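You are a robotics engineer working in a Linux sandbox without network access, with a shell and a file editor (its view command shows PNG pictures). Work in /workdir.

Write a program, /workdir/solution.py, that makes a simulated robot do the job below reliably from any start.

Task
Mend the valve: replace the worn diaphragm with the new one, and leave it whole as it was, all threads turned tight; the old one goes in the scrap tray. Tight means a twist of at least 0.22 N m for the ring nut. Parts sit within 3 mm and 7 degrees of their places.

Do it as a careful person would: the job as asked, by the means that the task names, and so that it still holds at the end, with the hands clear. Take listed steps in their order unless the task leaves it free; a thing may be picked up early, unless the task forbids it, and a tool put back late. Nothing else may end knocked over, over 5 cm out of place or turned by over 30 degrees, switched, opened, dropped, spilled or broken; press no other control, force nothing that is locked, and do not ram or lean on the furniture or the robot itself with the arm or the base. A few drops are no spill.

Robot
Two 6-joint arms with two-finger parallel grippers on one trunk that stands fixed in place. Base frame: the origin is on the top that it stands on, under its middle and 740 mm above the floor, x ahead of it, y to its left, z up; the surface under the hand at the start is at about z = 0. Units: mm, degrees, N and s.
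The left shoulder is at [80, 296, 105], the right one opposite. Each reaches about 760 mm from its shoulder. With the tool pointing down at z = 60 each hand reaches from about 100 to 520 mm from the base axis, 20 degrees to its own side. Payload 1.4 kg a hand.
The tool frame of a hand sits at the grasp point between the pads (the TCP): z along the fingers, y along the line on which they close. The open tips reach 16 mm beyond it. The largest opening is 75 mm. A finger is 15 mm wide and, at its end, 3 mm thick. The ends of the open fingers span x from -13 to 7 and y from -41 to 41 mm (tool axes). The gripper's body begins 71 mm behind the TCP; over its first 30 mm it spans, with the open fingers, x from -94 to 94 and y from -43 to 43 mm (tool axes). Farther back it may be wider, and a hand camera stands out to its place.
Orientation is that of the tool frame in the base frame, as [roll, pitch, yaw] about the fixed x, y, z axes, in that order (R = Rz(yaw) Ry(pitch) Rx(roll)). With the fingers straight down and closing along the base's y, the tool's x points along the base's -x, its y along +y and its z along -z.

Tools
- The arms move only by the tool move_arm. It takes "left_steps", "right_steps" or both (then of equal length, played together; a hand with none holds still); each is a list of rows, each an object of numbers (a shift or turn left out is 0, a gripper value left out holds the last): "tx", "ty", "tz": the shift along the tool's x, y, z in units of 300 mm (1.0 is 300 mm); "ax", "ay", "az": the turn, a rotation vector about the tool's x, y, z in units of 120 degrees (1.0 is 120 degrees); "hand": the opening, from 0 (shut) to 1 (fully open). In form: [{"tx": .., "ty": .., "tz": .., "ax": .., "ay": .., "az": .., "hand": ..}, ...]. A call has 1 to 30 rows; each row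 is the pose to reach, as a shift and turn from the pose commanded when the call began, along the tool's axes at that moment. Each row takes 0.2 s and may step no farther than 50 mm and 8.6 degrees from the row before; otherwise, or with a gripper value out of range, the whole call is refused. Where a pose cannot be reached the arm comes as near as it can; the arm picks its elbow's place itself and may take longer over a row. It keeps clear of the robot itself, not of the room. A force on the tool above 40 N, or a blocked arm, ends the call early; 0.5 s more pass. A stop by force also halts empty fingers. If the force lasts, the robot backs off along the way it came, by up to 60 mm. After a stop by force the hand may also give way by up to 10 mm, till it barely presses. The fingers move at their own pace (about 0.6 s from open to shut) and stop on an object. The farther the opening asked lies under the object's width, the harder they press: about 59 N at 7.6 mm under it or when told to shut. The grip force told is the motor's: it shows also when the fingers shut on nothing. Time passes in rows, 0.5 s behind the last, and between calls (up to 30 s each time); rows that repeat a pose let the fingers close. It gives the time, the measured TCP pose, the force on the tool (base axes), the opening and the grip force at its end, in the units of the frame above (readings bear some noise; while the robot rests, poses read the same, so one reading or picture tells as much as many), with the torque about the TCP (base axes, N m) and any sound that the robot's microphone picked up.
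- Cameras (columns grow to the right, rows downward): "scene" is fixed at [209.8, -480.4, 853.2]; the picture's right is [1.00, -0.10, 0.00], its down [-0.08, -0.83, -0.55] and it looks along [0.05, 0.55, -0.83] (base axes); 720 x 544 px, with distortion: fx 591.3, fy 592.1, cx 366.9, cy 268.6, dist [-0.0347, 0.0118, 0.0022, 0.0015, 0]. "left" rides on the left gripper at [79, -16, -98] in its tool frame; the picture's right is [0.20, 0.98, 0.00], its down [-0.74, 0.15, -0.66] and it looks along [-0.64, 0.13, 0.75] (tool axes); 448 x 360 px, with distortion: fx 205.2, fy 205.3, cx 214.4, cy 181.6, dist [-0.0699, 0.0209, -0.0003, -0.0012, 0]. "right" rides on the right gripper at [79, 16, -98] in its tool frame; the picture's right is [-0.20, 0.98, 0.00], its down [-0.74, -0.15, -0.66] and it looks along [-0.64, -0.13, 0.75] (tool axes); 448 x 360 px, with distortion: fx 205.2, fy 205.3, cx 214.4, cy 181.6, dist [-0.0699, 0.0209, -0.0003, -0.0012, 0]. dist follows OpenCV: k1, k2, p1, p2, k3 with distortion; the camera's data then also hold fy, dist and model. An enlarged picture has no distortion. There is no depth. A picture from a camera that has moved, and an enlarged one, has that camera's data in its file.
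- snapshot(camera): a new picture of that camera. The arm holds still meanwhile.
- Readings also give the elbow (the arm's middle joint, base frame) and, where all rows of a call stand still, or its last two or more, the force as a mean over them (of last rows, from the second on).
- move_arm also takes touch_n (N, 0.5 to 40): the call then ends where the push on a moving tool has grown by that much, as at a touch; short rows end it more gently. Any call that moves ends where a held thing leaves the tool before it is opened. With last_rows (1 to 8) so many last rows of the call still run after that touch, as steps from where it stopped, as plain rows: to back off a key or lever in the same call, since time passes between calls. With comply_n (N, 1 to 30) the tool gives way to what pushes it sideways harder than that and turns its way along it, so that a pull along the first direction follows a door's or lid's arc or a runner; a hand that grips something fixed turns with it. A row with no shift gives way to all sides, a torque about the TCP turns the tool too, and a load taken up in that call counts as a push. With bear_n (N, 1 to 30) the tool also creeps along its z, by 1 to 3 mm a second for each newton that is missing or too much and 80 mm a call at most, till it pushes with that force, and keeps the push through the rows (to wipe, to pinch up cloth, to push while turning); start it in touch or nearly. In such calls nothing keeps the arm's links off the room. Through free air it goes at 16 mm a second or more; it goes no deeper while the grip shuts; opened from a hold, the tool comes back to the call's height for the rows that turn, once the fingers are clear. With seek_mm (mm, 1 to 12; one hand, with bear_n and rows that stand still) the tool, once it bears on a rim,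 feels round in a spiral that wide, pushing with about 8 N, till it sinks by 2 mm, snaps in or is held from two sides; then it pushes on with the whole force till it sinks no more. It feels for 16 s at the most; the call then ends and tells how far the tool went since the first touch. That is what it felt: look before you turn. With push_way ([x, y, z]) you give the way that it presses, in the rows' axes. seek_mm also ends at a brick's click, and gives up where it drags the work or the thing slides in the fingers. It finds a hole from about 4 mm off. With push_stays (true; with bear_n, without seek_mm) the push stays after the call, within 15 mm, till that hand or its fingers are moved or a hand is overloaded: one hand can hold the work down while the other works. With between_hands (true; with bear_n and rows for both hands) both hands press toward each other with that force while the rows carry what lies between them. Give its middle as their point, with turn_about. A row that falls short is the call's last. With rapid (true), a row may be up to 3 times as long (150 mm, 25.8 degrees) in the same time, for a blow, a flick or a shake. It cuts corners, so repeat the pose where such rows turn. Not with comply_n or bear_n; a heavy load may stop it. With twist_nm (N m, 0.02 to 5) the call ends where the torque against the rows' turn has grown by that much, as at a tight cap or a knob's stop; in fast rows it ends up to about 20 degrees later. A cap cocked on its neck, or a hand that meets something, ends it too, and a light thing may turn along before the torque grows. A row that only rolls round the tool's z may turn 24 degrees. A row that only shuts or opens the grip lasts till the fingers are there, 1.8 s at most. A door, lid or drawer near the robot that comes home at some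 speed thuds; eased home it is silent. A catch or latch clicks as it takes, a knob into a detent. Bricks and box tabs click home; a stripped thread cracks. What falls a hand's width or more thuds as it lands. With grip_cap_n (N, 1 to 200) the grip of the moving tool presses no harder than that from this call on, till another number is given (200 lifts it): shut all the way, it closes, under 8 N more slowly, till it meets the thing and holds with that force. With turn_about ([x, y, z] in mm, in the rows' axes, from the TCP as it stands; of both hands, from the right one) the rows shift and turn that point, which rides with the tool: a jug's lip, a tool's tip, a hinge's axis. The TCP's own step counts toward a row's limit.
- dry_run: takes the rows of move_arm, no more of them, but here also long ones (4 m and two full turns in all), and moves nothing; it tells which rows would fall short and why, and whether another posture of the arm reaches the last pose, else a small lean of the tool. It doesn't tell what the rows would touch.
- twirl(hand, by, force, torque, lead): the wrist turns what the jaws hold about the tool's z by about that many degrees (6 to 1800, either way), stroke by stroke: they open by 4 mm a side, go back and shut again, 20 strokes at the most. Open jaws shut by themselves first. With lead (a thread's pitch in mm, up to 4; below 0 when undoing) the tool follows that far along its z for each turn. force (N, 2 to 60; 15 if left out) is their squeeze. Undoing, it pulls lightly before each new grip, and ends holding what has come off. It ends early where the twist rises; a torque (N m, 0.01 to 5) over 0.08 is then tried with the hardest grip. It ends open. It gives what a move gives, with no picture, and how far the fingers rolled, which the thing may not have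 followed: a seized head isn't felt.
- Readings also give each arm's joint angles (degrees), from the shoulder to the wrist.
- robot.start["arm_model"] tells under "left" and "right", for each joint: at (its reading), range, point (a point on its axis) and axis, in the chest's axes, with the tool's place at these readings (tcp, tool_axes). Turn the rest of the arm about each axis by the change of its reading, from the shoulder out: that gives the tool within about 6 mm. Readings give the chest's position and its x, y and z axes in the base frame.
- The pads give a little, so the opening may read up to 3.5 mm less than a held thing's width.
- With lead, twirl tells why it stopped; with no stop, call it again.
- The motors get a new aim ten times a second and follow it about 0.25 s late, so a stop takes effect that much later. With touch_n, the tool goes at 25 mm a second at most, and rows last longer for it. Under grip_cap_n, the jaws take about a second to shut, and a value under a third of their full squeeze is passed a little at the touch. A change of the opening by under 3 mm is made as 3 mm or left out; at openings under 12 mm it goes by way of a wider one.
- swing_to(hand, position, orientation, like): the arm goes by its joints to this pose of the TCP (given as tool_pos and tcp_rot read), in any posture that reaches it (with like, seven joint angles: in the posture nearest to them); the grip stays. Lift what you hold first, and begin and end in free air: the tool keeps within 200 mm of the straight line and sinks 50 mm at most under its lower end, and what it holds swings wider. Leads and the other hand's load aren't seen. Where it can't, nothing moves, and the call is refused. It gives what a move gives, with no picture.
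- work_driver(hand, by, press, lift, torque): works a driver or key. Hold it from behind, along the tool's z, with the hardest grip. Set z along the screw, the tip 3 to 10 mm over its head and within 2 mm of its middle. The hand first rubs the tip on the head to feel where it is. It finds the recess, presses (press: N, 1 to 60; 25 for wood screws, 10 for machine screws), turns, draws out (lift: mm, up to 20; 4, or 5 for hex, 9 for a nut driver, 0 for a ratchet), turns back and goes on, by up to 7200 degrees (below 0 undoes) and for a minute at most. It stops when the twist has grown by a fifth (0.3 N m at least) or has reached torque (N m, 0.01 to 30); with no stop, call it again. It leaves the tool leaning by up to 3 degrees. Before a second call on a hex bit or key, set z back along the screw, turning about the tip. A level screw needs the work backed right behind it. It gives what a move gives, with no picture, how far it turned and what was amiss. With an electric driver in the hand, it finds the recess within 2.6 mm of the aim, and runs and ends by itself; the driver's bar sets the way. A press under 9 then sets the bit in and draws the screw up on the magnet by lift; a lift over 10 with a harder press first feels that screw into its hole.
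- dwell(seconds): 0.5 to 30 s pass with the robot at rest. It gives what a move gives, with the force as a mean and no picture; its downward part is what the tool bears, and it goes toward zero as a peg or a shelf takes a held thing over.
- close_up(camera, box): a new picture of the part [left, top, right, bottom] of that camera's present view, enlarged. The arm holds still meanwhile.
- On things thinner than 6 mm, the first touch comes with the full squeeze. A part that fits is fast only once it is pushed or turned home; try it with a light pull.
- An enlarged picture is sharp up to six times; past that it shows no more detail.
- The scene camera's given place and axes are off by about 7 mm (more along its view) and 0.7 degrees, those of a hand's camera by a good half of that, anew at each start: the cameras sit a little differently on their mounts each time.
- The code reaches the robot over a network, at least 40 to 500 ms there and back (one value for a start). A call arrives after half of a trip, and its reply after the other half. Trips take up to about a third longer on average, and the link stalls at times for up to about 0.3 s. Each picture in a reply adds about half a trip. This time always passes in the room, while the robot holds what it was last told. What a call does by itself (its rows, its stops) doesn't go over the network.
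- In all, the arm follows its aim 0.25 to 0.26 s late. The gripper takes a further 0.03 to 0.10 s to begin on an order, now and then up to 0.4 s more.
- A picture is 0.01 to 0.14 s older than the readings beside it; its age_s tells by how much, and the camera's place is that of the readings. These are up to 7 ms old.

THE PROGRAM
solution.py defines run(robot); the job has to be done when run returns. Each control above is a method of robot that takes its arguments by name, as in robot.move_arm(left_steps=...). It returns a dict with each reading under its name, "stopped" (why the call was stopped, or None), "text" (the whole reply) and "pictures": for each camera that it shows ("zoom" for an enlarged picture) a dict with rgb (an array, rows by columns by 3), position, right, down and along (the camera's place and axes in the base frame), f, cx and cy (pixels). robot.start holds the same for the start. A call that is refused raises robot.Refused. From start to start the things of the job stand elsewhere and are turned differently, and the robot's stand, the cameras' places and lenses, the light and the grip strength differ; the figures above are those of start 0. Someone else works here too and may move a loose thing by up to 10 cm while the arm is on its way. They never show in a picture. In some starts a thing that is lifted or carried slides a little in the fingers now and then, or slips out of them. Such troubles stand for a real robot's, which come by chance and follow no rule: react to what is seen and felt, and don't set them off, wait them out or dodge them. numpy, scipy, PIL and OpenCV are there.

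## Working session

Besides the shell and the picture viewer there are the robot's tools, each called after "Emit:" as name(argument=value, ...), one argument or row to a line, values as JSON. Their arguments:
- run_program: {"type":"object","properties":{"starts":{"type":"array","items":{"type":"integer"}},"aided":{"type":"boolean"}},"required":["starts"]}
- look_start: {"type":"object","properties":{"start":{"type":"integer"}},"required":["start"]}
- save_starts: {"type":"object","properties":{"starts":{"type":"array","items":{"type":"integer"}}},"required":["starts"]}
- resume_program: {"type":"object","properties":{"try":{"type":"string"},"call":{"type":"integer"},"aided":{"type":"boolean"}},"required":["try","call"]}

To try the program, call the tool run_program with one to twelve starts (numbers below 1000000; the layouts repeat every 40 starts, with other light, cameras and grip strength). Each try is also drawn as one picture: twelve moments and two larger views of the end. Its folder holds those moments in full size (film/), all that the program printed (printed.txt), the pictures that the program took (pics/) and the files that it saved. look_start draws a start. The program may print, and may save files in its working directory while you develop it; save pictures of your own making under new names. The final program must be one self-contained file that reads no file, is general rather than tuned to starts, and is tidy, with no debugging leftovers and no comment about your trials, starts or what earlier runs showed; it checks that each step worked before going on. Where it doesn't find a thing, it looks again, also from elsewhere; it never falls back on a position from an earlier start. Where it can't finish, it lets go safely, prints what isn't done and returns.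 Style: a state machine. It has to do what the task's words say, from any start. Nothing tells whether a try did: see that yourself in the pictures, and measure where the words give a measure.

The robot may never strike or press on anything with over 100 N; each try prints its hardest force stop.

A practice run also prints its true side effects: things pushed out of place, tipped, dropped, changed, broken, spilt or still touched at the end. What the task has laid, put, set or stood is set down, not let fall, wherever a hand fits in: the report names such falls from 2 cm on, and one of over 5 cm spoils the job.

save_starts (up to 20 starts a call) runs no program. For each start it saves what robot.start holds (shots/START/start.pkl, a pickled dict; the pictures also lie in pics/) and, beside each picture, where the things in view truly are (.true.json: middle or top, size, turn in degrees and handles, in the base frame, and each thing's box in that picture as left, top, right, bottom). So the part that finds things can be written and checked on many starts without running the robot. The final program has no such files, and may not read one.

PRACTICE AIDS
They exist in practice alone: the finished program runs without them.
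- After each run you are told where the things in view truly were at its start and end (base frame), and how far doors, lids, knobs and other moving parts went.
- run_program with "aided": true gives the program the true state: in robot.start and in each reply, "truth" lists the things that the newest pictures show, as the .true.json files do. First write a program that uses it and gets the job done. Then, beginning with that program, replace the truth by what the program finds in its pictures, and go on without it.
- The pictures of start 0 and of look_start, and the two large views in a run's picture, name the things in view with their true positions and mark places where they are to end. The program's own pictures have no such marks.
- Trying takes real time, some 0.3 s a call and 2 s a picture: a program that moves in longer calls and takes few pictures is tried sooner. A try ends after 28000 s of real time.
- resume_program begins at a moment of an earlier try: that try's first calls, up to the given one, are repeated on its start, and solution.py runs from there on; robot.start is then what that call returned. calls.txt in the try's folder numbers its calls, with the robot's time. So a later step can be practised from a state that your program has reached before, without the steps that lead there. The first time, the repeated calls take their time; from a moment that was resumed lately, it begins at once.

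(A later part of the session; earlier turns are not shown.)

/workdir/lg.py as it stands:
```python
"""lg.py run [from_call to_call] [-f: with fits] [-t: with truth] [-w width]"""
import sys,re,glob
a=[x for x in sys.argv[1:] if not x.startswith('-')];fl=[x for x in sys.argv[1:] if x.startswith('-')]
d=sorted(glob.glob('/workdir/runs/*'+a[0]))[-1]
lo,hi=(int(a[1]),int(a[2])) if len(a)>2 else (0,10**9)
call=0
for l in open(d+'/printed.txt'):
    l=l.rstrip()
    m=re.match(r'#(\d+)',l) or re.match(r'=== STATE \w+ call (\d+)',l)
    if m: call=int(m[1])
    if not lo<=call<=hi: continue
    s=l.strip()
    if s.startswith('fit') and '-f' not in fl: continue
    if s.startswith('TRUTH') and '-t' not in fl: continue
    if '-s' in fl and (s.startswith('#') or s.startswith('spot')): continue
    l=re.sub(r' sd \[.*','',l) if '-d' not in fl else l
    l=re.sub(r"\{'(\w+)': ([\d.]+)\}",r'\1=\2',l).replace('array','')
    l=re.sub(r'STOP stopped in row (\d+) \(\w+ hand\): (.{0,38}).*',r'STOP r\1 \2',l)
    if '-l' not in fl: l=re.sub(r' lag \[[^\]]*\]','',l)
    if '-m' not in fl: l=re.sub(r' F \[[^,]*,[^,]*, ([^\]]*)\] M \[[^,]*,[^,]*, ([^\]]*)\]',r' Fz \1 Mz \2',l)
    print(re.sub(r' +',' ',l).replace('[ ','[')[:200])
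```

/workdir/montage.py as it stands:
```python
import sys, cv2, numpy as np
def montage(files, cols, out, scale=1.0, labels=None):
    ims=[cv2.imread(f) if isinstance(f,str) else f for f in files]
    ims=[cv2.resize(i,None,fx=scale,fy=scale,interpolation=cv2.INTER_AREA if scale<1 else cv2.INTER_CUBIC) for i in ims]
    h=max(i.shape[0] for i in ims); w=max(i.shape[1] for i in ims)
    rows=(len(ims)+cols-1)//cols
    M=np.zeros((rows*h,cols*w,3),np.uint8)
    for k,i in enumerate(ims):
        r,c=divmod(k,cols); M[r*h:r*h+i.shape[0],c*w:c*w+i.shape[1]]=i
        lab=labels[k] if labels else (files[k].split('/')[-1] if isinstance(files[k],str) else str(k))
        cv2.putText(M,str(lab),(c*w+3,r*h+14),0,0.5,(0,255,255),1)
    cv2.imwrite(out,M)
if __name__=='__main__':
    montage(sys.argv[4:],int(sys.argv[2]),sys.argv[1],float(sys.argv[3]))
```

```bash
cd /workdir && python3 lg.py 021_start39 0 400 -s | tail -n +8 | cut -c1-150 | head -70; python3 lg.py 021_start8 0 400 -t | grep -B4 -A2 leaflet | cut -c1-170 | tail -n +8 | head -40
```

```text
 note rise 0.9000000000000057
 note rise 7.299999999999997
Done: ring nut undone
=== STATE LIFT_CYLINDER call 103 real 245 error [('left', ([2.1, 1.4, 0.9, -0. , 0.6, -0. ])), ('right', ([0. , 0. , -5.3, -0.8, 3.4, -0. ]))]
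 note hold [0.39 0.57 0.83] [1.91 0.91 0.12 0.89 -0.04 -0. ]
 note hold [0.95 0.93] [0. -0. 0. -0. -0. 0.]
Done: air cylinder taken off
=== STATE LIFT_PISTON call 122 real 291 error [('left', ([1. , 0.7, 0.2, 0.2, 0.9, 0. ])), ('right', ([0. , 0. , -5.3, -0.8, 3.4, -0. ]))]
 note hold [0.09 0.69 0.76 0.77] [1.71 0.1 0.01 -0.19 0.98 -0. ]
 note hold [0.8 0.78 0.78 0.78] [0. -0. 0. 0. 0. -0.]
Done: piston and spring taken out
=== STATE SCRAP_DIAPHRAGM call 139 real 327 error [('left', ([1.6, 0.8, -0. , 0.1, 1. , 0. ])), ('right', ([0. , 0. , -5.3, -0.8, 3.4, -0. ]))]
 note hold [0.2 0.74 0.75 0.75] [0.9 0.32 -1.32 -0.18 0.53 0. ]
 note hold [0.92 0.84] [0. 0. 0. -0. 0. -0.]
Done: worn diaphragm in the scrap tray
=== STATE FIT_DIAPHRAGM call 158 real 360 error [('left', ([0. , 0. , -1.1, 0.3, 1.1, -0.2])), ('right', ([0. , 0. , -5.3, -0.8, 3.4, -0. ]))]
 note hold [0.22 0.99] [0.63 -0. 0.51 -0.69 0.51 0. ]
 note hold [0.94 0.94] [0. 0. -0. 0. -0. 0.]
 note hold [0.91 0.91] [-0.03 0.03 0.11 -0.01 -0.1 -0. ]
 note hold [0.85 0.85] [0. 0. 0. 0. 0. -0.]
 note seated miss [-0.72 0.73 -0.11 0.75 0.53 0.22]
Done: new diaphragm fitted
=== STATE FIT_PISTON call 180 real 396 error [('left', ([-1.4, -0.6, 1.7, 0.3, 0.9, -0.3])), ('right', ([0. , 0. , -5.3, -0.8, 3.4, -0. ]))]
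 note hold [0.72 0.78 0.77 0.77] [-0.13 0.11 -0.18 -0.11 0.36 -0. ]
 note hold [0.79 0.79 0.78 0.8 ] [0.27 0.04 -0.17 -0.08 -0.05 -0. ]
 note hold [0.76 0.76 0.76 0.76] [-0.03 -0.01 0.01 -0.01 0.04 -0. ]
 note hold [0.79 0.79 0.78 0.79] [0.07 0.02 -0.08 0.02 0.05 -0. ]
 note hold [0.86 0.86] [-0. 0. 0. -0. -0. 0.]
 note seated miss [-0.2 0.88 -0.03 0.8 -0.1 -0.31]
Done: piston and spring fitted
=== STATE FIT_CYLINDER call 209 real 456 error [('left', ([0.7, 0.6, 0. , 0.1, 0.6, -0.1])), ('right', ([0. , 0. , -5.3, -0.8, 3.4, -0. ]))]
 note hold [0.52 0.84] [1.78 0.49 0.15 0.36 -1.32 -0. ]
 note hold [0.75 0.72 0.72 0.72] [-0. 0. 0. -0. 0. 0.]
 note hold [0.82 0.82] [-0. 0. 0. -0. 0. 0.]
 note hold [0.36 0.5 0.8 0.79] [-0.02 0.47 4.91 0.37 0.04 -0. ]
 note seated miss [-0.44 0.18 -5.64 0.03 -0.36 -0.07]
Trouble: the air cylinder does not go home
=== STATE FIT_CYLINDER call 238 real 530 error [('left', ([1.2, 0.5, 0.3, 0.1, 0.8, -0.2])), ('right', ([0. , 0. , -5.3, -0.8, 3.4, -0. ]))]
 note hold [0.45 0.46 0.68 0.84] [1.16 0.02 -5.22 0.18 -2.18 0. ]
 note hold [0.82 0.82] [-0.1 0.01 0.01 0.05 0.14 0. ]
 note hold [0.44 0.47 0.78 0.8 ] [0.22 0.2 5.28 0.16 -0.64 -0. ]
 note seated miss [-0.21 0.07 -6.14 0.28 0.37 -0.28]
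Trouble: the air cylinder does not go home
=== STATE FIT_CYLINDER call 257 real 577 error [('left', ([1.1, 0.5, 0.4, 0.1, 0.7, -0.1])), ('right', ([0. , 0. , -5.3, -0.8, 3.4, -0. ]))]
 note hold [0.38 0.39 0.78 0.84] [0.49 -0.1 -5.49 0.05 -1.11 0. ]
 note hold [0.85 0.84] [0. -0. 0. -0. 0. -0.]
 note hold [0.4 0.51 0.79 0.79] [-0.92 0.03 5.23 0.18 0.57 -0. ]
 note seated miss [-0.19 0.11 -6.13 0.04 0.38 -0.28]
Trouble: the air cylinder does not go home
=== STATE FIT_CYLINDER call 275 real 623 error [('left', ([1.4, -0.2, 0.5, 0.2, 0.8, -0.3])), ('right', ([0. , 0. , -5.3, -0.8, 3.4, -0. ]))]
 note hold [0.38 0.55 0.63 0.87] [1.64 -0.15 -5.57 -0.38 -1.46 0. ]
 note hold [0.9 0.9] [0. -0. 0. -0. -0. -0.]
 note hold [0.87 0.88] [-0. -0.04 -0.07 -0.04 -0.01 0. ]
 note hold [0.87 0.87] [-0. -0. 0. 0. 0. 0.]
 note hold [0.42 0.47 0.81] [-0.37 0.29 4.77 0.24 1. -0. ]
 note seated miss [-0.47 0.19 -5.81 0.91 0.75 -0.26]
Trouble: the air cylinder does not go home
=== STATE FIT_CYLINDER call 306 real 699 error [('left', ([1. , 0.7, 0.4, 0.2, 0.7, -0.1])), ('right', ([0. , 0. , -5.3, -0.8, 3.4, -0. ]))]
 note hold [0.38 0.43 0.82] [0.52 -0.19 -4.77 -0.05 -1.36 0. ]
 note hold [0.83 0.87] [0.01 -0.02 -0.16 -0.03 0.05 -0. ]
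 note hold [0.88 0.89] [0.01 -0.01 -0.1 -0. 0.06 -0. ]
 note seated miss [0.35 0.42 -53.81 0.89 0.48 -0.24]
Trouble: the air cylinder does not go home
Not done: air cylinder fitted; ring nut tight; hands clear
--
#187 [304] r shift<glide<pick n5 touch_n=20: at [308.5 3.7 118. ] Fz -2.9 Mz -0.01 w 27.0 g 21.7
 note hold [0.23 0.2 0.18 0.65] [-2.3 -1.88 4.58 0.69 -1.86 -0. ]
 TRUTH valve piston ([371.0, -291.0, 58.0], 1) -135.0
 TRUTH return spring ([371.0, -293.0, 79.0], 1) -135.0
 TRUTH leaflet ([539.0, -68.0, 133.0], 0) -109.0
#189 [309] r go<cross<travel n16 : at [371.7 -295.3 56.6] Fz 0.7 Mz 0.05 w 27.0 g 21.7
 TRUTH valve piston ([371.0, -292.0, 58.0], 1) -135.0
 note hold [0.66 0.64 0.64 0.77] [3.06 -0.45 -3.89 0.17 2.28 -0. ]
 TRUTH valve piston ([363.0, -295.0, 27.0], 1) -136.0
 TRUTH return spring ([362.0, -296.0, 48.0], 1) -136.0
 TRUTH leaflet ([542.0, -67.0, 133.0], 0) -109.0
#191 [311] r go<set_down<park n3 : at [363.2 -298.8 26.2] Fz -0.8 Mz -0.02 w 27.0 g 21.2
 TRUTH valve piston ([363.0, -295.0, 20.0], 1) -136.0
 TRUTH return spring ([362.0, -296.0, 41.0], 1) -136.0
#192 [313] r shift<set_down<park n11 touch_n=6: at [363.1 -298.3 19.4] Fz 1.1 Mz 0.04 w 27.0 g 21.2 STOP r6 the force on the tool changed by as mu
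 TRUTH valve piston ([367.0, -294.0, 15.0], 0) -135.0
 TRUTH return spring ([366.0, -294.0, 36.0], 0) -132.0
 TRUTH leaflet ([544.0, -60.0, 133.0], 0) -109.0
#193 [314] r open<let_go<set_down n1 : at [363.3 -299.1 19.2] Fz 0.1 Mz 0.03 w 50.0 g 0.0
#194 [316] r shift<let_go<set_down n8 : at [361.6 -298.3 84.4] Fz -2.9 Mz 0.0 w 50.0 g 0.1
```

```bash
cd /workdir && python3 lg.py 021_start8 0 50 | grep -v "^#" | cut -c1-170;  python3 lg.py 021_start8 150 197 -t -f -m | cut -c1-190; ls runs/021_start8/pics | tail -n +40 | head -60 | grep png | tr '\n' ' '
```

```text
=== STATE SURVEY call 0 real -0 error [('left', ([0., 0., 0., 0., 0., 0.])), ('right', ([0., 0., 0., 0., 0., 0.]))]
 spot scene valve [303. -6. -0.] -> (([310.4, -2.9, 3.6]), 0.2, 0) score 0.85
 spot left valve [287. 46. -0.] -> (([306.6, 22.1, -13.6]), 4.1, 3) score 0.96
 spot right valve [196. 561. -0.] -> (([195.8, 560.8, -0. ]), 0.0, 0) score 0.00
 spot right valve [317. 19. -0.] -> (([313.6, 20.8, 11.5]), 4.1, 0) score 0.93
 spot right scrap tray [237. -172. 0.] -> (([245.5, -161.4, 1.2]), 0.7, 9) score 1.00
 spot right new diaphragm [279. 44. -0.] -> (([287.3, 47.6, 0.8]), 0.0, 0) score 0.41
 spot right new diaphragm [432. -4. -0.] -> (([431.8, -4. , -0. ]), 0.0, 0) score 0.00
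 spot right new diaphragm [330. -37. -0.] -> (([330.3, -36.6, -0. ]), 0.0, 0) score 0.00
 spot right new diaphragm [477. -405. -0.] -> (([477.3, -405.4, -0. ]), 0.0, 0) score 0.00
 spot right new diaphragm [333. -57. -0.] -> (([338. , -45.1, 1.5]), 0.3, 0) score 0.22
 spot right new diaphragm [605. -424. -0.] -> (([605. , -423.5, -0. ]), 0.0, 0) score 0.00
 spot left new diaphragm [195. 94. 0.] -> (([199.9, 88.8, -0.4]), 0.6, 0) score 1.00
Done: things found
=== STATE UNDO_NUT call 37 real 73 error [('right', ([0. , 0. , 1.9, -2. , 3.6, -0. ])), ('left', ([-0. , -0. , 2.3, 2.6, -3.2, 0. ]))]
 things [('valve body', ([311., 8., 0.]), 0), ('scrap tray', ([245., -161., 1.]), 9), ('new diaphragm', ([200., 89., -0.]), 0)]
 note nut [310.01 7.82 63.94] 0.8683669040631689
#150 [245] r go<straddled<__exit__ n9 : at [313.3 6.8 177.6] F [4.4, 4.5, 2.9] M [-0.05, 0.05, 0.06] w 71.5 g 0.2
Done: ring nut undone
=== STATE LIFT_CYLINDER call 150 real 392 error [('right', ([0.8, -2.7, 3. , -2.1, 3.4, 1. ])), ('left', ([-0. , -0. , 2.3, 2.6, -3.2, 0. ]))]
#151 [246] r go<cross<travel n2 : at [312.5 6.8 180.4] F [4.0, 4.4, 3.1] M [-0.05, 0.0, -0.01] w 67.5 g 0.1
 fit 47 measure n 275 inl 0.78 x [1.25 1.28 4.72 -0.02 -0.08 0.63]
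#153 [250] r go<pick<fetch n12 touch_n=15: at [309.2 4.9 119.1] F [3.3, 3.0, 2.2] M [-0.07, 0.01, -0.03] w 67.5 g 0.1
 fit 48 measure n 295 inl 0.78 x [-0.75 0.91 -0.06 0.19 -0.05 0.06]
#155 [252] r shift<pick<fetch n2 touch_n=15: at [310.4 5.7 113.1] F [0.1, -1.4, 0.0] M [0.03, 0.03, -0.03] w 67.5 g 0.2
#156 [253] r settle<pick<fetch n1 : at [309.5 5.1 109. ] F [3.0, 2.7, 1.1] M [-0.02, 0.04, -0.01] w 67.5 g 0.1
#157 [255] r grip<pick<fetch n1 grip_cap_n=25: at [307.6 6.5 107.7] F [3.2, 3.6, 0.9] M [-0.03, 0.15, 0.01] w 52.8 g 20.8
Trouble: the fingers missed the air cylinder
=== STATE LIFT_CYLINDER call 158 real 405 error [('right', ([-0.9, -3.7, -1.7, -2.1, 3.7, 0.3])), ('left', ([-0. , -0. , 2.3, 2.6, -3.2, 0. ]))]
 TRUTH air cylinder ([311.0, 1.0, 107.0], 0) 39.0
 TRUTH ring nut ([310.0, 0.0, 147.0], 2) -54.0
#159 [257] r go<cross<travel n4 : at [307.1 5.4 175.7] F [-1.6, -3.0, -4.0] M [0.07, -0.05, 0.02] w 52.8 g 20.4
 TRUTH air cylinder ([310.0, 1.0, 107.0], 0) 39.0
 TRUTH ring nut ([310.0, 0.0, 78.0], 0) -49.0
#160 [259] r go<cross<travel n5 : at [308.3 5. 181. ] F [-0.7, -1.9, -1.7] M [0.02, -0.01, -0.01] w 65.8 g 0.0
 fit 49 measure n 271 inl 0.78 x [0.63 -0.72 -0.09 -0.13 0.05 0. ]
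#162 [263] r go<pick<fetch n13 touch_n=15: at [308.4 6.4 121.5] F [4.5, 4.4, 2.0] M [-0.09, 0.1, -0.01] w 65.8 g 0.0
 fit 50 measure n 300 inl 0.79 x [0.47 0.31 1.05 0.19 -0.23 -0.12]
#164 [265] r shift<pick<fetch n3 touch_n=15: at [308.4 4.9 110.1] F [1.9, 4.4, 1.8] M [-0.02, 0.09, -0.04] w 65.8 g 0.2
 TRUTH air cylinder ([311.0, 0.0, 107.0], 0) 40.0
#165 [268] r grip<pick<fetch n1 grip_cap_n=25: at [307.9 5.1 109.6] F [0.9, 1.9, -0.6] M [-0.01, 0.01, -0.04] w 36.0 g 23.7
 TRUTH air cylinder ([311.0, -1.0, 121.0], 0) 40.0
 TRUTH ring nut ([310.0, 0.0, 86.0], 0) -49.0
#166 [270] r shift<glide<pick n5 touch_n=20: at [307.7 4.7 124. ] F [1.9, 3.8, -1.1] M [0.12, -0.05, 0.02] w 36.0 g 24.2
 TRUTH air cylinder ([312.0, 0.0, 149.0], 1) 40.0
 TRUTH ring nut ([311.0, 1.0, 114.0], 1) -49.0
#167 [272] r shift<glide<pick n6 touch_n=20: at [308.7 4.9 150.7] F [-3.0, -3.3, -3.9] M [0.11, 0.03, -0.01] w 36.0 g 23.7
 TRUTH air cylinder ([312.0, 0.0, 164.0], 1) 40.0
 TRUTH ring nut ([311.0, 1.0, 129.0], 1) -49.0
#168 [274] r shift<glide<pick n5 touch_n=20: at [308.6 4.6 166.2] F [-2.8, -3.5, -5.1] M [0.07, 0.02, 0.02] w 36.0 g 24.0
 TRUTH air cylinder ([311.0, -1.0, 185.0], 1) 40.0
 TRUTH ring nut ([311.0, 0.0, 150.0], 1) -49.0
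#169 [276] r shift<glide<pick n5 touch_n=20: at [308.4 3.5 186.6] F [-3.1, -4.6, -5.3] M [0.09, 0.02, 0.02] w 36.0 g 23.5
 TRUTH valve piston ([310.0, 0.0, 91.0], 0) -86.0
 TRUTH return spring ([310.0, -1.0, 112.0], 0) -86.0
 TRUTH worn diaphragm ([310.0, 0.0, 75.0], 0) -90.0
 fit 51 check_hold n 171 inl 0.56 x [-0.44 -1.03 -0.15 -0.83 0.24 -0. ]
 fit 52 check_hold n 173 inl 0.53 x [-0.66 -1.03 -0. -0.86 -0.28 -0. ]
 fit 53 check_hold n 171 inl 0.61 x [-1.51 -1.5 -0. 0.18 -3.7 -0. ]
 note hold [0.21 0.52 0.52 0.55] [-0.23 -1.44 0.04 0.18 -3.7 -0. ]
Trouble: the air cylinder is not seen in the fingers
=== STATE LIFT_CYLINDER call 171 real 438 error [('right', ([-1.1, -2.8, -2.6, -2. , 3.8, 0.5])), ('left', ([-0. , -0. , 2.3, 2.6, -3.2, 0. ]))]
 TRUTH air cylinder ([181.0, -34.0, 78.0], 2) 57.0
 TRUTH ring nut ([179.0, -34.0, 43.0], 2) -32.0
#172 [280] r go<cross<travel n11 : at [171.9 -24.9 81.1] F [1.0, 4.0, -0.2] M [-0.02, 0.06, -0.02] w 36.0 g 23.7
 TRUTH air cylinder ([179.0, -35.0, 67.0], 1) 57.0
 TRUTH ring nut ([178.0, -35.0, 32.0], 1) -32.0
#173 [281] r go<cross<travel n1 : at [169.7 -26.2 69.9] F [2.6, 3.4, 0.2] M [-0.06, 0.08, -0.02] w 36.0 g 23.8
 fit 54 check_hold n 174 inl 0.60 x [-0.51 -1.08 -0.12 -0.79 0.15 -0. ]
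 fit 55 check_hold n 177 inl 0.59 x [-0.72 -1.1 -0.01 -0.73 -0.41 -0. ]
 fit 56 check_hold n 175 inl 0.63 x [-1.08 -1.43 -0.33 -0.09 -2.77 -0. ]
 note hold [0.15 0.6 0.58 0.64] [-0.11 -1.46 -0.31 -0.09 -2.77 -0. ]
 TRUTH air cylinder ([177.0, -34.0, 53.0], 3) 58.0
 TRUTH ring nut ([176.0, -35.0, 18.0], 3) -32.0
#175 [283] r go<set_down<park n2 : at [168. -24.3 55.2] F [0.7, 0.2, 0.0] M [-0.09, -0.02, -0.04] w 36.0 g 24.0
 TRUTH air cylinder ([179.0, -31.0, 38.0], 3) 58.0
 TRUTH ring nut ([177.0, -32.0, 9.0], 0) -31.0
#176 [285] r shift<set_down<park n13 touch_n=6: at [169.7 -21.7 40. ] F [0.1, -0.1, -0.2] M [-0.01, -0.01, -0.02] w 36.0 g 24.4 STOP r9 the force on the tool changed by as mu
 TRUTH air cylinder ([178.0, -33.0, 37.0], 0) 58.0
 TRUTH ring nut ([178.0, -32.0, 9.0], 0) -31.0
#177 [287] r open<let_go<set_down n1 : at [169.7 -21.7 40.1] F [0.0, -0.1, -0.2] M [0.0, -0.02, 0.02] w 66.0 g 0.1
#178 [289] r shift<let_go<set_down n8 : at [170.7 -22.3 107.1] F [0.2, -0.1, -2.4] M [0.04, -0.05, 0.02] w 66.0 g 0.1
 fit 57 measure n 201 inl 0.85 x [-0.23 -1.54 -0.99 1.44 -0.44 -0. ]
Done: air cylinder taken off
=== STATE LIFT_PISTON call 179 real 461 error [('right', ([-1.1, -2.8, -2.6, -2. , 3.8, 0.5])), ('left', ([-0. , -0. , 2.3, 2.6, -3.2, 0. ]))]
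#180 [292] r go<cross<travel n8 : at [306. 7. 174.1] F [-4.9, -4.6, -4.1] M [0.07, -0.03, 0.03] w 50.0 g 0.0
 fit 58 measure n 322 inl 0.70 x [-0.11 -1.72 -1.05 -0.08 -0.24 -0.16]
#182 [296] r go<pick<fetch n14 touch_n=15: at [310.1 6.7 103.7] F [2.3, 3.1, 2.4] M [-0.02, 0.08, -0.01] w 50.0 g 0.0
 fit 59 measure n 358 inl 0.82 x [0.37 0.74 -0.07 0.23 -0.03 0.08]
#184 [298] r shift<pick<fetch n2 touch_n=15: at [308.1 4.9 95. ] F [3.0, 3.4, 1.0] M [-0.06, 0.01, -0.02] w 50.0 g 0.0
 TRUTH valve piston ([312.0, -1.0, 91.0], 1) -85.0
 TRUTH return spring ([312.0, -2.0, 112.0], 1) -85.0
 TRUTH worn diaphragm ([311.0, 0.0, 75.0], 1) -89.0
#185 [300] r grip<pick<fetch n1 grip_cap_n=25: at [307.9 4.7 94.5] F [0.6, 2.1, 1.1] M [-0.02, 0.01, 0.02] w 27.2 g 22.3
 TRUTH valve piston ([311.0, -1.0, 99.0], 1) -85.0
 TRUTH return spring ([312.0, -2.0, 120.0], 1) -85.0
 TRUTH worn diaphragm ([310.0, -1.0, 75.0], 1) -87.0
#186 [302] r shift<glide<pick n4 touch_n=20: at [307.2 4.6 101.9] F [-3.9, -4.2, -3.7] M [0.1, 0.01, 0.06] w 27.0 g 21.3
 TRUTH valve piston ([312.0, -2.0, 115.0], 1) -85.0
 TRUTH return spring ([312.0, -3.0, 136.0], 1) -85.0
 TRUTH worn diaphragm ([310.0, -1.0, 75.0], 0) -87.0
#187 [304] r shift<glide<pick n5 touch_n=20: at [308.5 3.7 118. ] F [-1.6, -1.5, -2.9] M [0.08, -0.01, -0.01] w 27.0 g 21.7
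 fit 60 check_hold n 106 inl 0.10 x [0.62 -0.02 0.66 0.01 0.24 0. ]
 fit 61 check_hold n 107 inl 0.12 x [0.9 -0.08 1.17 0.04 -0.02 0. ]
 fit 62 check_hold n 143 inl 0.62 x [-2.73 -2.04 4.58 0.69 -1.86 -0. ]
 note hold [0.23 0.2 0.18 0.65] [-2.3 -1.88 4.58 0.69 -1.86 -0. ]
 TRUTH valve piston ([371.0, -291.0, 58.0], 1) -135.0
 TRUTH return spring ([371.0, -293.0, 79.0], 1) -135.0
 TRUTH leaflet ([539.0, -68.0, 133.0], 0) -109.0
#189 [309] r go<cross<travel n16 : at [371.7 -295.3 56.6] F [1.1, 0.9, 0.7] M [-0.08, 0.01, 0.05] w 27.0 g 21.7
 TRUTH valve piston ([371.0, -292.0, 58.0], 1) -135.0
 fit 63 check_hold n 137 inl 0.64 x [0.03 -0.06 -0.03 -0.05 -0.04 -0. ]
 fit 64 check_hold n 136 inl 0.65 x [0.23 -0.08 -0.25 -0.01 0.07 -0. ]
 fit 65 check_hold n 128 inl 0.70 x [3.59 -0.49 -3.9 0.17 2.28 -0. ]
 note hold [0.66 0.64 0.64 0.77] [3.06 -0.45 -3.89 0.17 2.28 -0. ]
 TRUTH valve piston ([363.0, -295.0, 27.0], 1) -136.0
 TRUTH return spring ([362.0, -296.0, 48.0], 1) -136.0
 TRUTH leaflet ([542.0, -67.0, 133.0], 0) -109.0
#191 [311] r go<set_down<park n3 : at [363.2 -298.8 26.2] F [3.1, 0.3, -0.8] M [0.02, 0.05, -0.02] w 27.0 g 21.2
 TRUTH valve piston ([363.0, -295.0, 20.0], 1) -136.0
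 TRUTH return spring ([362.0, -296.0, 41.0], 1) -136.0
#192 [313] r shift<set_down<park n11 touch_n=6: at [363.1 -298.3 19.4] F [2.5, 0.6, 1.1] M [-0.01, 0.09, 0.04] w 27.0 g 21.2 STOP r6 the force on the tool changed by as mu
 TRUTH valve piston ([367.0, -294.0, 15.0], 0) -135.0
 TRUTH return spring ([366.0, -294.0, 36.0], 0) -132.0
 TRUTH leaflet ([544.0, -60.0, 133.0], 0) -109.0
#193 [314] r open<let_go<set_down n1 : at [363.3 -299.1 19.2] F [0.8, 0.3, 0.1] M [0.01, 0.05, 0.03] w 50.0 g 0.0
#194 [316] r shift<let_go<set_down n8 : at [361.6 -298.3 84.4] F [0.6, 0.4, -2.9] M [0.01, -0.06, 0.0] w 50.0 g 0.1
 fit 66 measure n 159 inl 0.80 x [3.64 0.59 -4.92 -1.02 0.73 -0. ]
Done: piston and spring taken out
=== STATE SCRAP_DIAPHRAGM call 195 real 503 error [('right', ([-0.1, -2.4, -1.5, -1.9, 4.1, 0.6])), ('left', ([-0. , -0. , 2.3, 2.6, -3.2, 0. ]))]
#196 [321] r go<cross<travel n16 : at [313.3 1.5 132.6] F [-4.4, -6.3, -4.5] M [0.08, -0.05, -0.05] w 31.0 g 0.2
 fit 67 measure n 355 inl 0.77 x [-1.98 0.77 -0.5 0.11 0.24 0.56]
032_zoom.png 033_zoom.png 034_zoom.png 036_right.png 039_left.png 040_zoom.png 042_left.png 045_left.png 049_zoom.png 052_zoom.png 058_zoom.png 060_zoom.png 061_zoom.png 104_scene.png 107_zoom.png 109_zoom.png 114_zoom.png 116_zoom.png 117_zoom.png 181_zoom.png 183_zoom.png 188_scene.png 191_zoom.png 193_zoom.png 201_zoom.png 202_scene.png 205_zoom.png 210_zoom.png 213_zoom.png 215_zoom.png 
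```

View /workdir/runs/021_start8/film.png

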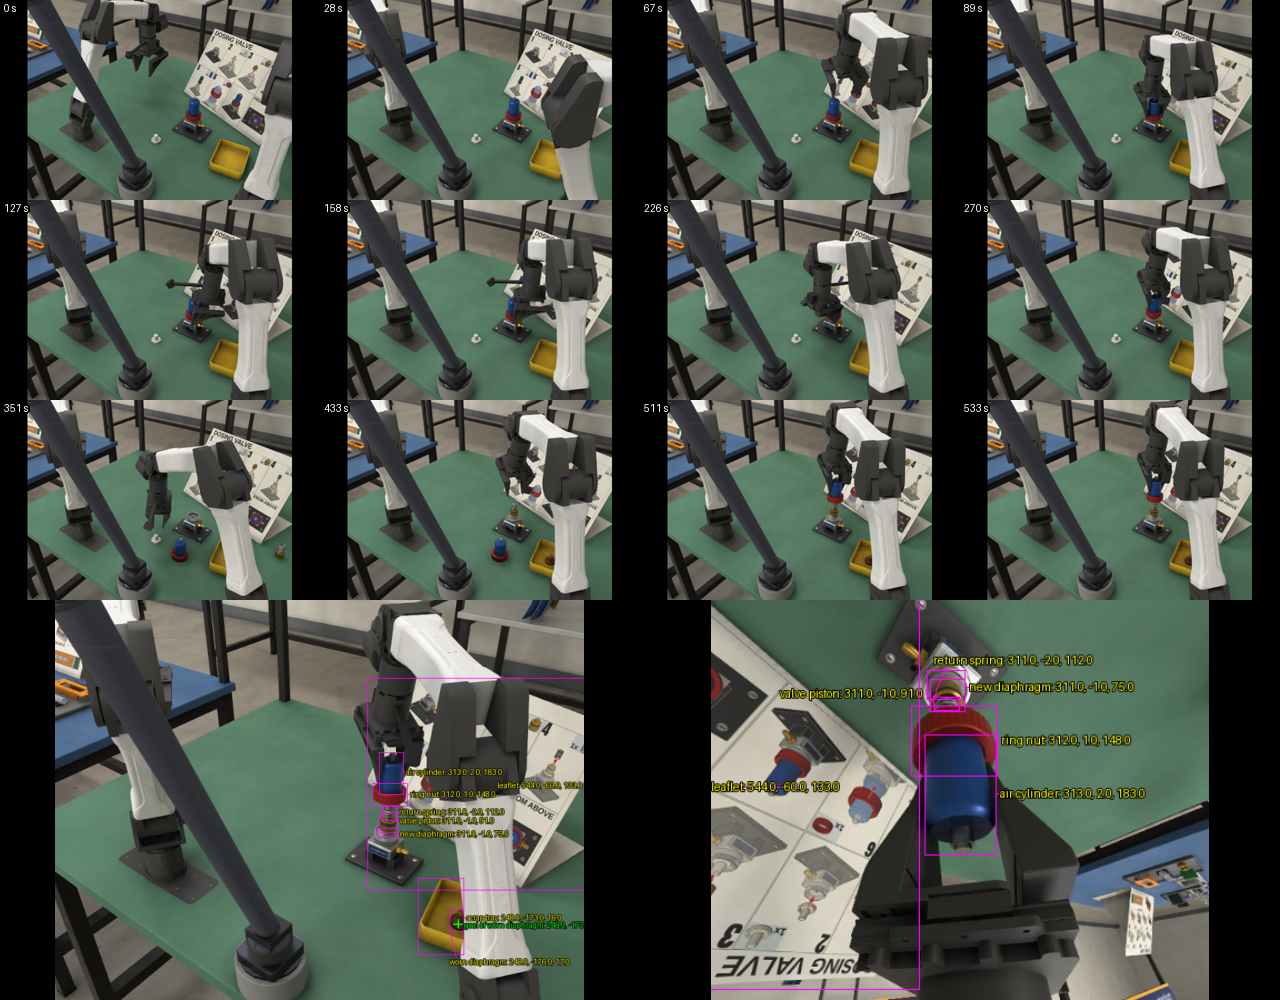

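```bash
cd /workdir && python3 lg.py 021_start8 0 150 -t -f -m | grep -v spot | cut -c1-160 | awk 'NR<12 || NR>28' | grep -v "roll<undo\|shift<undo\|open<release<grip" | head -150
```

```text
=== STATE SURVEY call 0 real -0 error [('left', ([0., 0., 0., 0., 0., 0.])), ('right', ([0., 0., 0., 0., 0., 0.]))]
 TRUTH new diaphragm ([191.0, 74.0, 13.0], 0) -155.0
 TRUTH air cylinder ([310.0, 0.0, 107.0], 0) -90.0
 TRUTH ring nut ([310.0, 0.0, 72.0], 0) -90.0
 TRUTH scrap tray ([248.0, -173.0, 16.0], 0) -171.0
 TRUTH leaflet ([536.0, -65.0, 133.0], 0) -110.0
#1 [4] l go<cross<go_home n14 : at [168.6 455.2 186. ] F [-1.5, -1.4, -4.3] M [0.06, -0.04, 0.02] w 75.0 g 0.0
#2 [7] r go<cross<go_home n12 : at [171.3 -457.2 187.7] F [1.4, 1.4, -2.1] M [-0.03, -0.03, -0.03] w 75.0 g 0.0
 fit 1 calibrate n 128 inl 0.90 x [-3.13 -0.31 5.77 -0.05 0.01 0.09]
 fit 2 calibrate n 134 inl 0.42 x [-1.42 3.7 0.34 0.03 -0.01 -0.04]
#5 [10] r go<cross<travel n9 : at [247.2 -301.7 188.9] F [-1.2, -2.0, -1.8] M [0.06, 0.03, -0.02] w 75.0 g 0.1
#41 [72] r go<straddled<__enter__ n14 touch_n=15: at [310.2 8.2 117.1] F [-5.7, -7.8, -4.1] M [0.02, -0.05, 0.01] w 75.0 g 0.0
 fit 38 measure n 282 inl 0.80 x [-2.2 -1.53 -4.34 -0.16 0.15 -0.37]
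#43 [74] r settle<straddled<__enter__ n1 : at [312. 9.5 116.6] F [0.5, -0.1, 1.3] M [0.0, 0.04, 0.02] w 75.0 g 0.0
#44 [75] r settle<straddled<__enter__ n1 : at [310.4 7.5 111.1] F [2.6, 2.1, 1.4] M [-0.07, 0.02, 0.01] w 75.0 g 0.0
#45 [77] r shift<glide<straddled n4 touch_n=15: at [309.7 7.5 95. ] F [3.8, 3.5, 1.8] M [-0.06, 0.06, 0.02] w 75.0 g 0.1
#46 [78] r shift<glide<straddled n3 touch_n=15: at [310.7 8.9 90.4] F [3.2, 2.8, 1.4] M [-0.03, 0.05, 0.02] w 75.0 g 0.0
 fit 39 measure n 273 inl 0.87 x [-0.26 0.76 -0.03 0.16 0.04 -0.12]
#48 [80] r roll<release<where n1 : at [310.9 8.2 90.5] F [2.5, 2.9, 0.7] M [-0.04, 0.04, 0.01] w 75.0 g 0.0
 fit 40 measure n 273 inl 0.82 x [0.09 -0.14 -0.06 0.08 0.09 0.02]
 fit 41 measure n 146 inl 0.94 x [-0.9 0.97 -2.06 -0.48 -0.73 0. ]
 note nut [310.01 7.82 63.94] 0.8683669040631689
#51 [83] r roll<release<grip n6 : at [311.4 10.6 90.7] F [2.9, 3.9, 2.7] M [-0.01, -0.02, 0.04] w 75.0 g 0.0
#52 [84] r settle<grip<undo n1 : at [312.8 11.7 90.3] F [3.0, 3.3, 4.4] M [-0.17, 0.0, 0.0] w 75.0 g 0.0
#53 [85] r settle<grip<undo n1 : at [313.7 13.2 90.7] F [4.3, 3.5, 7.0] M [-0.27, 0.07, 0.04] w 75.0 g 0.1
#54 [87] r grip<grip<undo n1 grip_cap_n=40: at [308.1 9.7 89.9] F [0.4, 0.3, 6.8] M [-0.45, 0.32, 0.14] w 53.0 g 33.7
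 TRUTH ring nut ([310.0, 0.0, 73.0], 0) 17.0
 TRUTH air cylinder ([310.0, 1.0, 107.0], 0) -90.0
#60 [98] r roll<release<grip n11 : at [310.7 6.8 89.8] F [-0.1, 0.6, 4.6] M [0.03, -0.15, 0.07] w 72.0 g 0.4
#61 [98] r settle<grip<undo n1 : at [309. 7.2 88.7] F [-3.9, -4.7, 4.7] M [0.02, -0.01, 0.0] w 72.0 g 0.1
#62 [100] r settle<grip<undo n1 : at [309.6 6.8 88.2] F [-4.5, -4.3, 6.9] M [0.01, -0.11, 0.02] w 72.2 g 0.8
#63 [102] r grip<grip<undo n1 grip_cap_n=25: at [308.4 8.2 88.7] F [0.6, -0.4, 10.0] M [0.1, -0.16, -0.01] w 53.5 g 23.6
 TRUTH ring nut ([310.0, 0.0, 74.0], 0) -123.0
 TRUTH air cylinder ([310.0, 0.0, 107.0], 0) -86.0
 TRUTH air cylinder ([310.0, 1.0, 107.0], 0) -94.0
#69 [112] r roll<release<grip n10 : at [312. 9.1 88.8] F [3.9, 1.3, 10.0] M [-0.13, 0.12, 0.16] w 72.5 g 0.4
#70 [113] r settle<grip<undo n1 : at [312.9 10. 88.9] F [4.3, 1.2, 12.8] M [-0.12, 0.15, 0.1] w 72.5 g 0.4
#71 [114] r settle<grip<undo n1 : at [313.7 10.9 89. ] F [2.3, -0.5, 13.5] M [-0.16, 0.24, 0.11] w 72.5 g 0.0
 TRUTH air cylinder ([311.0, 2.0, 108.0], 3) -93.0
#72 [116] r grip<grip<undo n1 grip_cap_n=25: at [307.8 8.1 89.3] F [1.1, -1.9, 14.0] M [0.07, -0.1, 0.09] w 54.0 g 22.3
 TRUTH air cylinder ([311.0, 0.0, 107.0], 0) -91.0
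 TRUTH ring nut ([310.0, 0.0, 75.0], 0) 96.0
 TRUTH air cylinder ([310.0, 0.0, 107.0], 0) -89.0
 TRUTH air cylinder ([310.0, 1.0, 107.0], 0) -95.0
#78 [127] r roll<release<grip n11 : at [308.1 7.1 82.8] F [1.0, -0.3, 11.6] M [-0.13, -0.1, 0.14] w 72.2 g 2.1
 TRUTH air cylinder ([311.0, 1.0, 107.0], 0) -95.0
#79 [128] r settle<grip<undo n1 : at [303.7 3.7 81.6] F [-6.0, -7.0, 6.8] M [0.18, -0.21, 0.1] w 71.8 g 0.1
 TRUTH air cylinder ([312.0, 2.0, 108.0], 4) -95.0
#80 [129] r settle<grip<undo n1 : at [306.3 4.5 82.6] F [-5.3, -6.4, 6.1] M [0.27, -0.2, -0.02] w 72.0 g 1.3
#81 [135] r grip<grip<undo n1 grip_cap_n=25: at [305.7 2.1 82.7] F [-5.5, -6.3, 7.1] M [1.13, -1.25, -0.02] w 67.0 g 21.5
 TRUTH air cylinder ([310.0, 0.0, 107.0], 0) -43.0
#82 [138] r roll<release<straddled n5 : at [327.1 27.8 73.6] F [-4.8, -2.2, 0.4] M [-0.12, 0.02, -0.02] w 25.8 g 1.7
 TRUTH air cylinder ([308.0, -1.0, 108.0], 2) -44.0
#83 [141] r go<straddled<__exit__ n10 : at [315.3 5.9 167.5] F [6.4, 6.3, 3.1] M [0.1, 0.02, 0.02] w 0.2 g 0.1
Trouble: the fingers missed the nut
 TRUTH air cylinder ([308.0, 0.0, 108.0], 3) -43.0
=== STATE UNDO_NUT call 84 real 230 error [('right', ([0.9, -4.2, 2.8, -2.3, 3.3, 0.7])), ('left', ([-0. , -0. , 2.3, 2.6, -3.2, 0. ]))]
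 things [('valve body', ([311., 8., 0.]), 0), ('scrap tray', ([245., -161., 1.]), 9), ('new diaphragm', ([200., 89., -0.]), 0)]
 TRUTH air cylinder ([310.0, 0.0, 107.0], 0) -43.0
#85 [142] r go<cross<travel n1 : at [310.3 -0.4 186.2] F [-2.3, -4.2, -2.4] M [0.07, -0.04, 0.0] w 0.2 g 0.0
#86 [144] r go<cross<travel n2 : at [310. 4.8 177.1] F [6.2, 7.6, 4.2] M [-0.09, 0.04, 0.01] w 75.0 g 0.0
 fit 42 measure n 294 inl 0.77 x [2.72 1.04 4.06 0.16 -0.37 0.4 ]
#88 [148] r go<straddled<__enter__ n13 touch_n=15: at [308.6 7.4 119. ] F [-3.9, -4.9, -2.8] M [0.1, -0.05, -0.06] w 75.0 g 0.0
 fit 43 measure n 281 inl 0.85 x [-1.74 -2.04 -4.23 -0.25 0.25 -0.39]
#90 [149] r settle<straddled<__enter__ n1 : at [310.8 8.1 115.1] F [-0.8, 0.6, 1.2] M [-0.05, 0.03, -0.04] w 75.0 g 0.2
#91 [151] r shift<glide<straddled n4 touch_n=15: at [310.8 7.7 97.9] F [1.6, 2.7, 0.8] M [-0.05, 0.02, -0.07] w 75.0 g 0.1
#92 [152] r shift<glide<straddled n3 touch_n=15: at [312. 9.4 87.5] F [1.1, 1.8, 1.7] M [-0.03, 0.03, -0.02] w 75.0 g 0.0
 fit 44 measure n 272 inl 0.85 x [0.82 0.12 0.13 0.02 -0.04 -0.29]
#94 [154] r roll<release<where n1 : at [311.1 8.8 86.7] F [-0.9, -1.4, 1.1] M [-0.1, 0.06, -0.01] w 75.0 g 0.1
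 fit 45 measure n 271 inl 0.86 x [0.04 0.11 -0.11 0.11 -0.07 -0.05]
 fit 46 measure n 148 inl 0.95 x [-0.67 0.68 0.22 0.06 -0.21 -0. ]
 note nut [310.25 7.81 66.22] 0.21628945445770797
 TRUTH air cylinder ([309.0, 2.0, 108.0], 4) -45.0
#97 [157] r roll<release<grip n6 : at [312.2 5. 88.8] F [3.4, 0.3, 3.7] M [0.24, 0.0, 0.13] w 75.0 g 0.0
#98 [158] r settle<grip<undo n1 : at [312. 5.4 88.5] F [5.6, 0.5, 5.5] M [0.13, 0.1, 0.09] w 75.0 g 0.2
 TRUTH air cylinder ([309.0, 3.0, 108.0], 4) -45.0
#99 [159] r settle<grip<undo n1 : at [311.8 5.9 88.3] F [4.7, -1.0, 6.8] M [0.18, 0.09, 0.06] w 75.0 g 0.1
 TRUTH air cylinder ([310.0, 2.0, 108.0], 3) -45.0
#100 [161] r grip<grip<undo n1 grip_cap_n=40: at [312.1 0.5 88.3] F [2.7, -2.7, 6.3] M [0.08, 0.06, 0.12] w 52.0 g 36.6
 TRUTH air cylinder ([307.0, 0.0, 108.0], 4) -44.0
 TRUTH air cylinder ([311.0, -2.0, 108.0], 3) -42.0
 TRUTH ring nut ([310.0, 0.0, 76.0], 0) 71.0
 TRUTH air cylinder ([310.0, 0.0, 107.0], 0) -42.0
 TRUTH air cylinder ([307.0, 1.0, 109.0], 5) -55.0
#106 [171] r roll<release<grip n10 : at [320. 5.5 82. ] F [2.4, -3.9, 2.6] M [0.12, 0.12, 0.2] w 71.8 g 0.0
#107 [172] r settle<grip<undo n1 : at [319.1 5.3 82.9] F [8.0, -0.3, 2.9] M [0.15, 0.48, 0.12] w 71.5 g 0.1
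#108 [173] r settle<grip<undo n1 : at [318. 5.4 83.3] F [7.9, -0.9, 1.1] M [0.08, 0.29, 0.11] w 71.5 g 0.0
 TRUTH air cylinder ([308.0, 3.0, 109.0], 5) -55.0
#109 [175] r grip<grip<undo n1 grip_cap_n=25: at [310.7 2.1 82.6] F [5.6, -2.6, 2.5] M [0.15, 0.28, 0.07] w 52.8 g 20.5
 TRUTH air cylinder ([308.0, -3.0, 109.0], 6) 51.0
 TRUTH air cylinder ([311.0, -3.0, 109.0], 6) 55.0
 TRUTH ring nut ([310.0, 0.0, 77.0], 0) -81.0
 TRUTH air cylinder ([311.0, -1.0, 107.0], 0) 55.0
 TRUTH air cylinder ([309.0, 0.0, 107.0], 0) 43.0
 TRUTH ring nut ([310.0, 0.0, 76.0], 0) -175.0
#115 [185] r roll<release<grip n10 : at [297.6 20.1 91.3] F [2.4, 2.2, 2.3] M [-0.05, -0.17, 0.01] w 71.8 g 0.1
 TRUTH air cylinder ([311.0, -2.0, 108.0], 4) 43.0
#116 [186] r settle<grip<undo n2 : at [302.4 16. 92.3] F [0.6, 4.1, 6.0] M [-0.3, -0.11, -0.07] w 71.8 g 0.0
 TRUTH air cylinder ([312.0, -3.0, 109.0], 6) 42.0
#117 [188] r settle<grip<undo n2 : at [305.6 13.5 92.5] F [2.2, 4.9, 7.9] M [-0.22, -0.03, 0.02] w 71.8 g 0.5
 TRUTH air cylinder ([311.0, 0.0, 108.0], 2) 44.0
#118 [190] r grip<grip<undo n1 grip_cap_n=25: at [308.4 8. 89.9] F [-2.6, 1.6, 5.6] M [0.03, -0.19, -0.12] w 53.2 g 21.9
 TRUTH air cylinder ([310.0, 0.0, 107.0], 0) 45.0
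 TRUTH ring nut ([310.0, 0.0, 77.0], 0) -68.0
#120 [193] r shift<is_free<undo n3 : at [305.1 2.6 87.4] F [-6.1, -3.9, -4.9] M [0.08, -0.12, -0.06] w 53.2 g 21.9
#121 [194] r shift<is_free<undo n3 : at [306.1 3.9 86.4] F [1.5, 6.1, 8.6] M [-0.21, 0.06, -0.11] w 53.2 g 21.8
 note rise 1.3000000000000114
#124 [199] r shift<is_free<undo n3 : at [309.8 3.4 88.9] F [-6.0, -4.3, -3.9] M [0.28, -0.24, -0.05] w 53.0 g 20.4
#125 [200] r shift<is_free<undo n3 : at [310.4 4.6 88.3] F [0.0, 5.9, 9.8] M [-0.37, 0.34, -0.11] w 53.0 g 21.4
 note rise 0.9000000000000057
 TRUTH air cylinder ([310.0, 1.0, 107.0], 1) 34.0
#128 [206] r roll<release<grip n11 : at [311.3 -4.2 78.5] F [1.8, 2.1, 4.1] M [-0.05, -0.01, 0.08] w 72.2 g 0.6
 TRUTH air cylinder ([311.0, 2.0, 108.0], 3) 36.0
#129 [207] r settle<grip<undo n2 : at [311.7 0.8 80.7] F [-0.8, -3.7, -0.6] M [0.19, 0.01, 0.11] w 72.2 g 0.7
 TRUTH air cylinder ([311.0, 4.0, 109.0], 7) 36.0
#130 [208] r settle<grip<undo n1 : at [311.6 5.1 86.1] F [-2.9, -6.6, -1.8] M [0.22, -0.04, 0.04] w 72.0 g 0.2
 TRUTH air cylinder ([309.0, 3.0, 109.0], 6) 37.0
#131 [215] r grip<grip<undo n1 grip_cap_n=25: at [312.3 1. 86.4] F [1.6, -2.6, 0.9] M [0.13, -0.09, 0.11] w 52.5 g 22.9
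 TRUTH air cylinder ([308.0, 0.0, 108.0], 4) 42.0
 TRUTH ring nut ([310.0, 0.0, 78.0], 0) 120.0
 TRUTH air cylinder ([309.0, 0.0, 108.0], 2) 42.0
#133 [219] r shift<is_free<undo n3 : at [312.2 14. 85.2] F [-4.6, -4.1, -4.8] M [0.15, -0.14, -0.1] w 52.0 g 23.1
#134 [220] r shift<is_free<undo n3 : at [313.6 15. 84.8] F [5.8, 8.7, 1.8] M [-0.2, 0.01, -0.1] w 52.0 g 22.3
 note rise 1.0
 TRUTH air cylinder ([311.0, -1.0, 108.0], 2) 42.0
#137 [225] r shift<is_free<undo n3 : at [295.6 9.8 85.5] F [-7.5, -5.4, -3.1] M [0.3, -0.18, -0.06] w 51.2 g 21.5
#138 [226] r shift<is_free<undo n3 : at [295.6 10. 84.8] F [-2.3, 2.7, 1.3] M [0.2, -0.15, -0.14] w 51.2 g 21.4
 note rise 0.9000000000000057
 TRUTH air cylinder ([310.0, 0.0, 107.0], 0) 42.0
 TRUTH air cylinder ([309.0, 0.0, 107.0], 0) 39.0
#141 [231] r roll<release<grip n10 : at [315. 14.4 90.8] F [5.1, 3.3, 3.8] M [-0.1, 0.01, 0.08] w 72.5 g 0.2
#142 [232] r settle<grip<undo n1 : at [314.1 13.2 90.9] F [3.6, 3.0, 3.9] M [-0.16, 0.1, 0.07] w 72.2 g 0.1
 TRUTH air cylinder ([309.0, -1.0, 107.0], 1) 39.0
#143 [233] r settle<grip<undo n1 : at [311.7 12.2 91.1] F [4.3, 3.6, 4.3] M [-0.16, 0.05, 0.02] w 72.2 g 0.0
 TRUTH air cylinder ([311.0, 1.0, 108.0], 2) 39.0
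#144 [235] r grip<grip<undo n1 grip_cap_n=25: at [307.2 9.5 90.6] F [0.7, 0.9, 3.3] M [-0.01, -0.08, -0.04] w 53.5 g 21.3
 TRUTH air cylinder ([310.0, 1.0, 107.0], 0) 40.0
 TRUTH ring nut ([310.0, 0.0, 78.0], 1) -56.0
 TRUTH air cylinder ([311.0, 1.0, 107.0], 0) 39.0
 TRUTH ring nut ([312.0, 1.0, 89.0], 1) -55.0
#146 [239] r shift<is_free<undo n3 : at [304.9 5.1 98.4] F [-4.4, -5.3, -2.7] M [0.08, 0.04, 0.01] w 53.5 g 21.0
 TRUTH ring nut ([310.0, 0.0, 78.0], 0) -55.0
#147 [240] r shift<is_free<undo n3 : at [303.9 4.8 87.4] F [0.9, 0.9, 2.3] M [0.07, 0.14, -0.04] w 53.5 g 21.3
 note rise 11.100000000000009
 TRUTH air cylinder ([310.0, 0.0, 107.0], 0) 40.0
#148 [241] r open<release<straddled n1 : at [304.6 4.6 86.7] F [-2.5, -1.0, 1.5] M [0.01, -0.03, -0.08] w 71.5 g 0.0
#149 [242] r roll<release<straddled n1 : at [304.4 4.9 86.7] F [-1.0, -0.6, 1.6] M [0.0, 0.03, -0.07] w 71.5 g 0.1
#150 [245] r go<straddled<__exit__ n9 : at [313.3 6.8 177.6] F [4.4, 4.5, 2.9] M [-0.05, 0.05, 0.06] w 71.5 g 0.2
Done: ring nut undone
=== STATE LIFT_CYLINDER call 150 real 392 error [('right', ([0.8, -2.7, 3. , -2.1, 3.4, 1. ])), ('left', ([-0. , -0. , 2.3, 2.6, -3.2, 0. ]))]
```

```bash
cd /workdir && R=runs/021_start8; python3 montage.py view/m.png 3 0.9 $R/fit002*.jpg $R/fit047*.jpg $R/fit048*.jpg $R/fit053*.jpg $R/fit060*.jpg $R/fit062*.jpg $R/fit058*.jpg $R/fit141*.jpg $R/fit140*.jpg
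```

```text
(no output)
```

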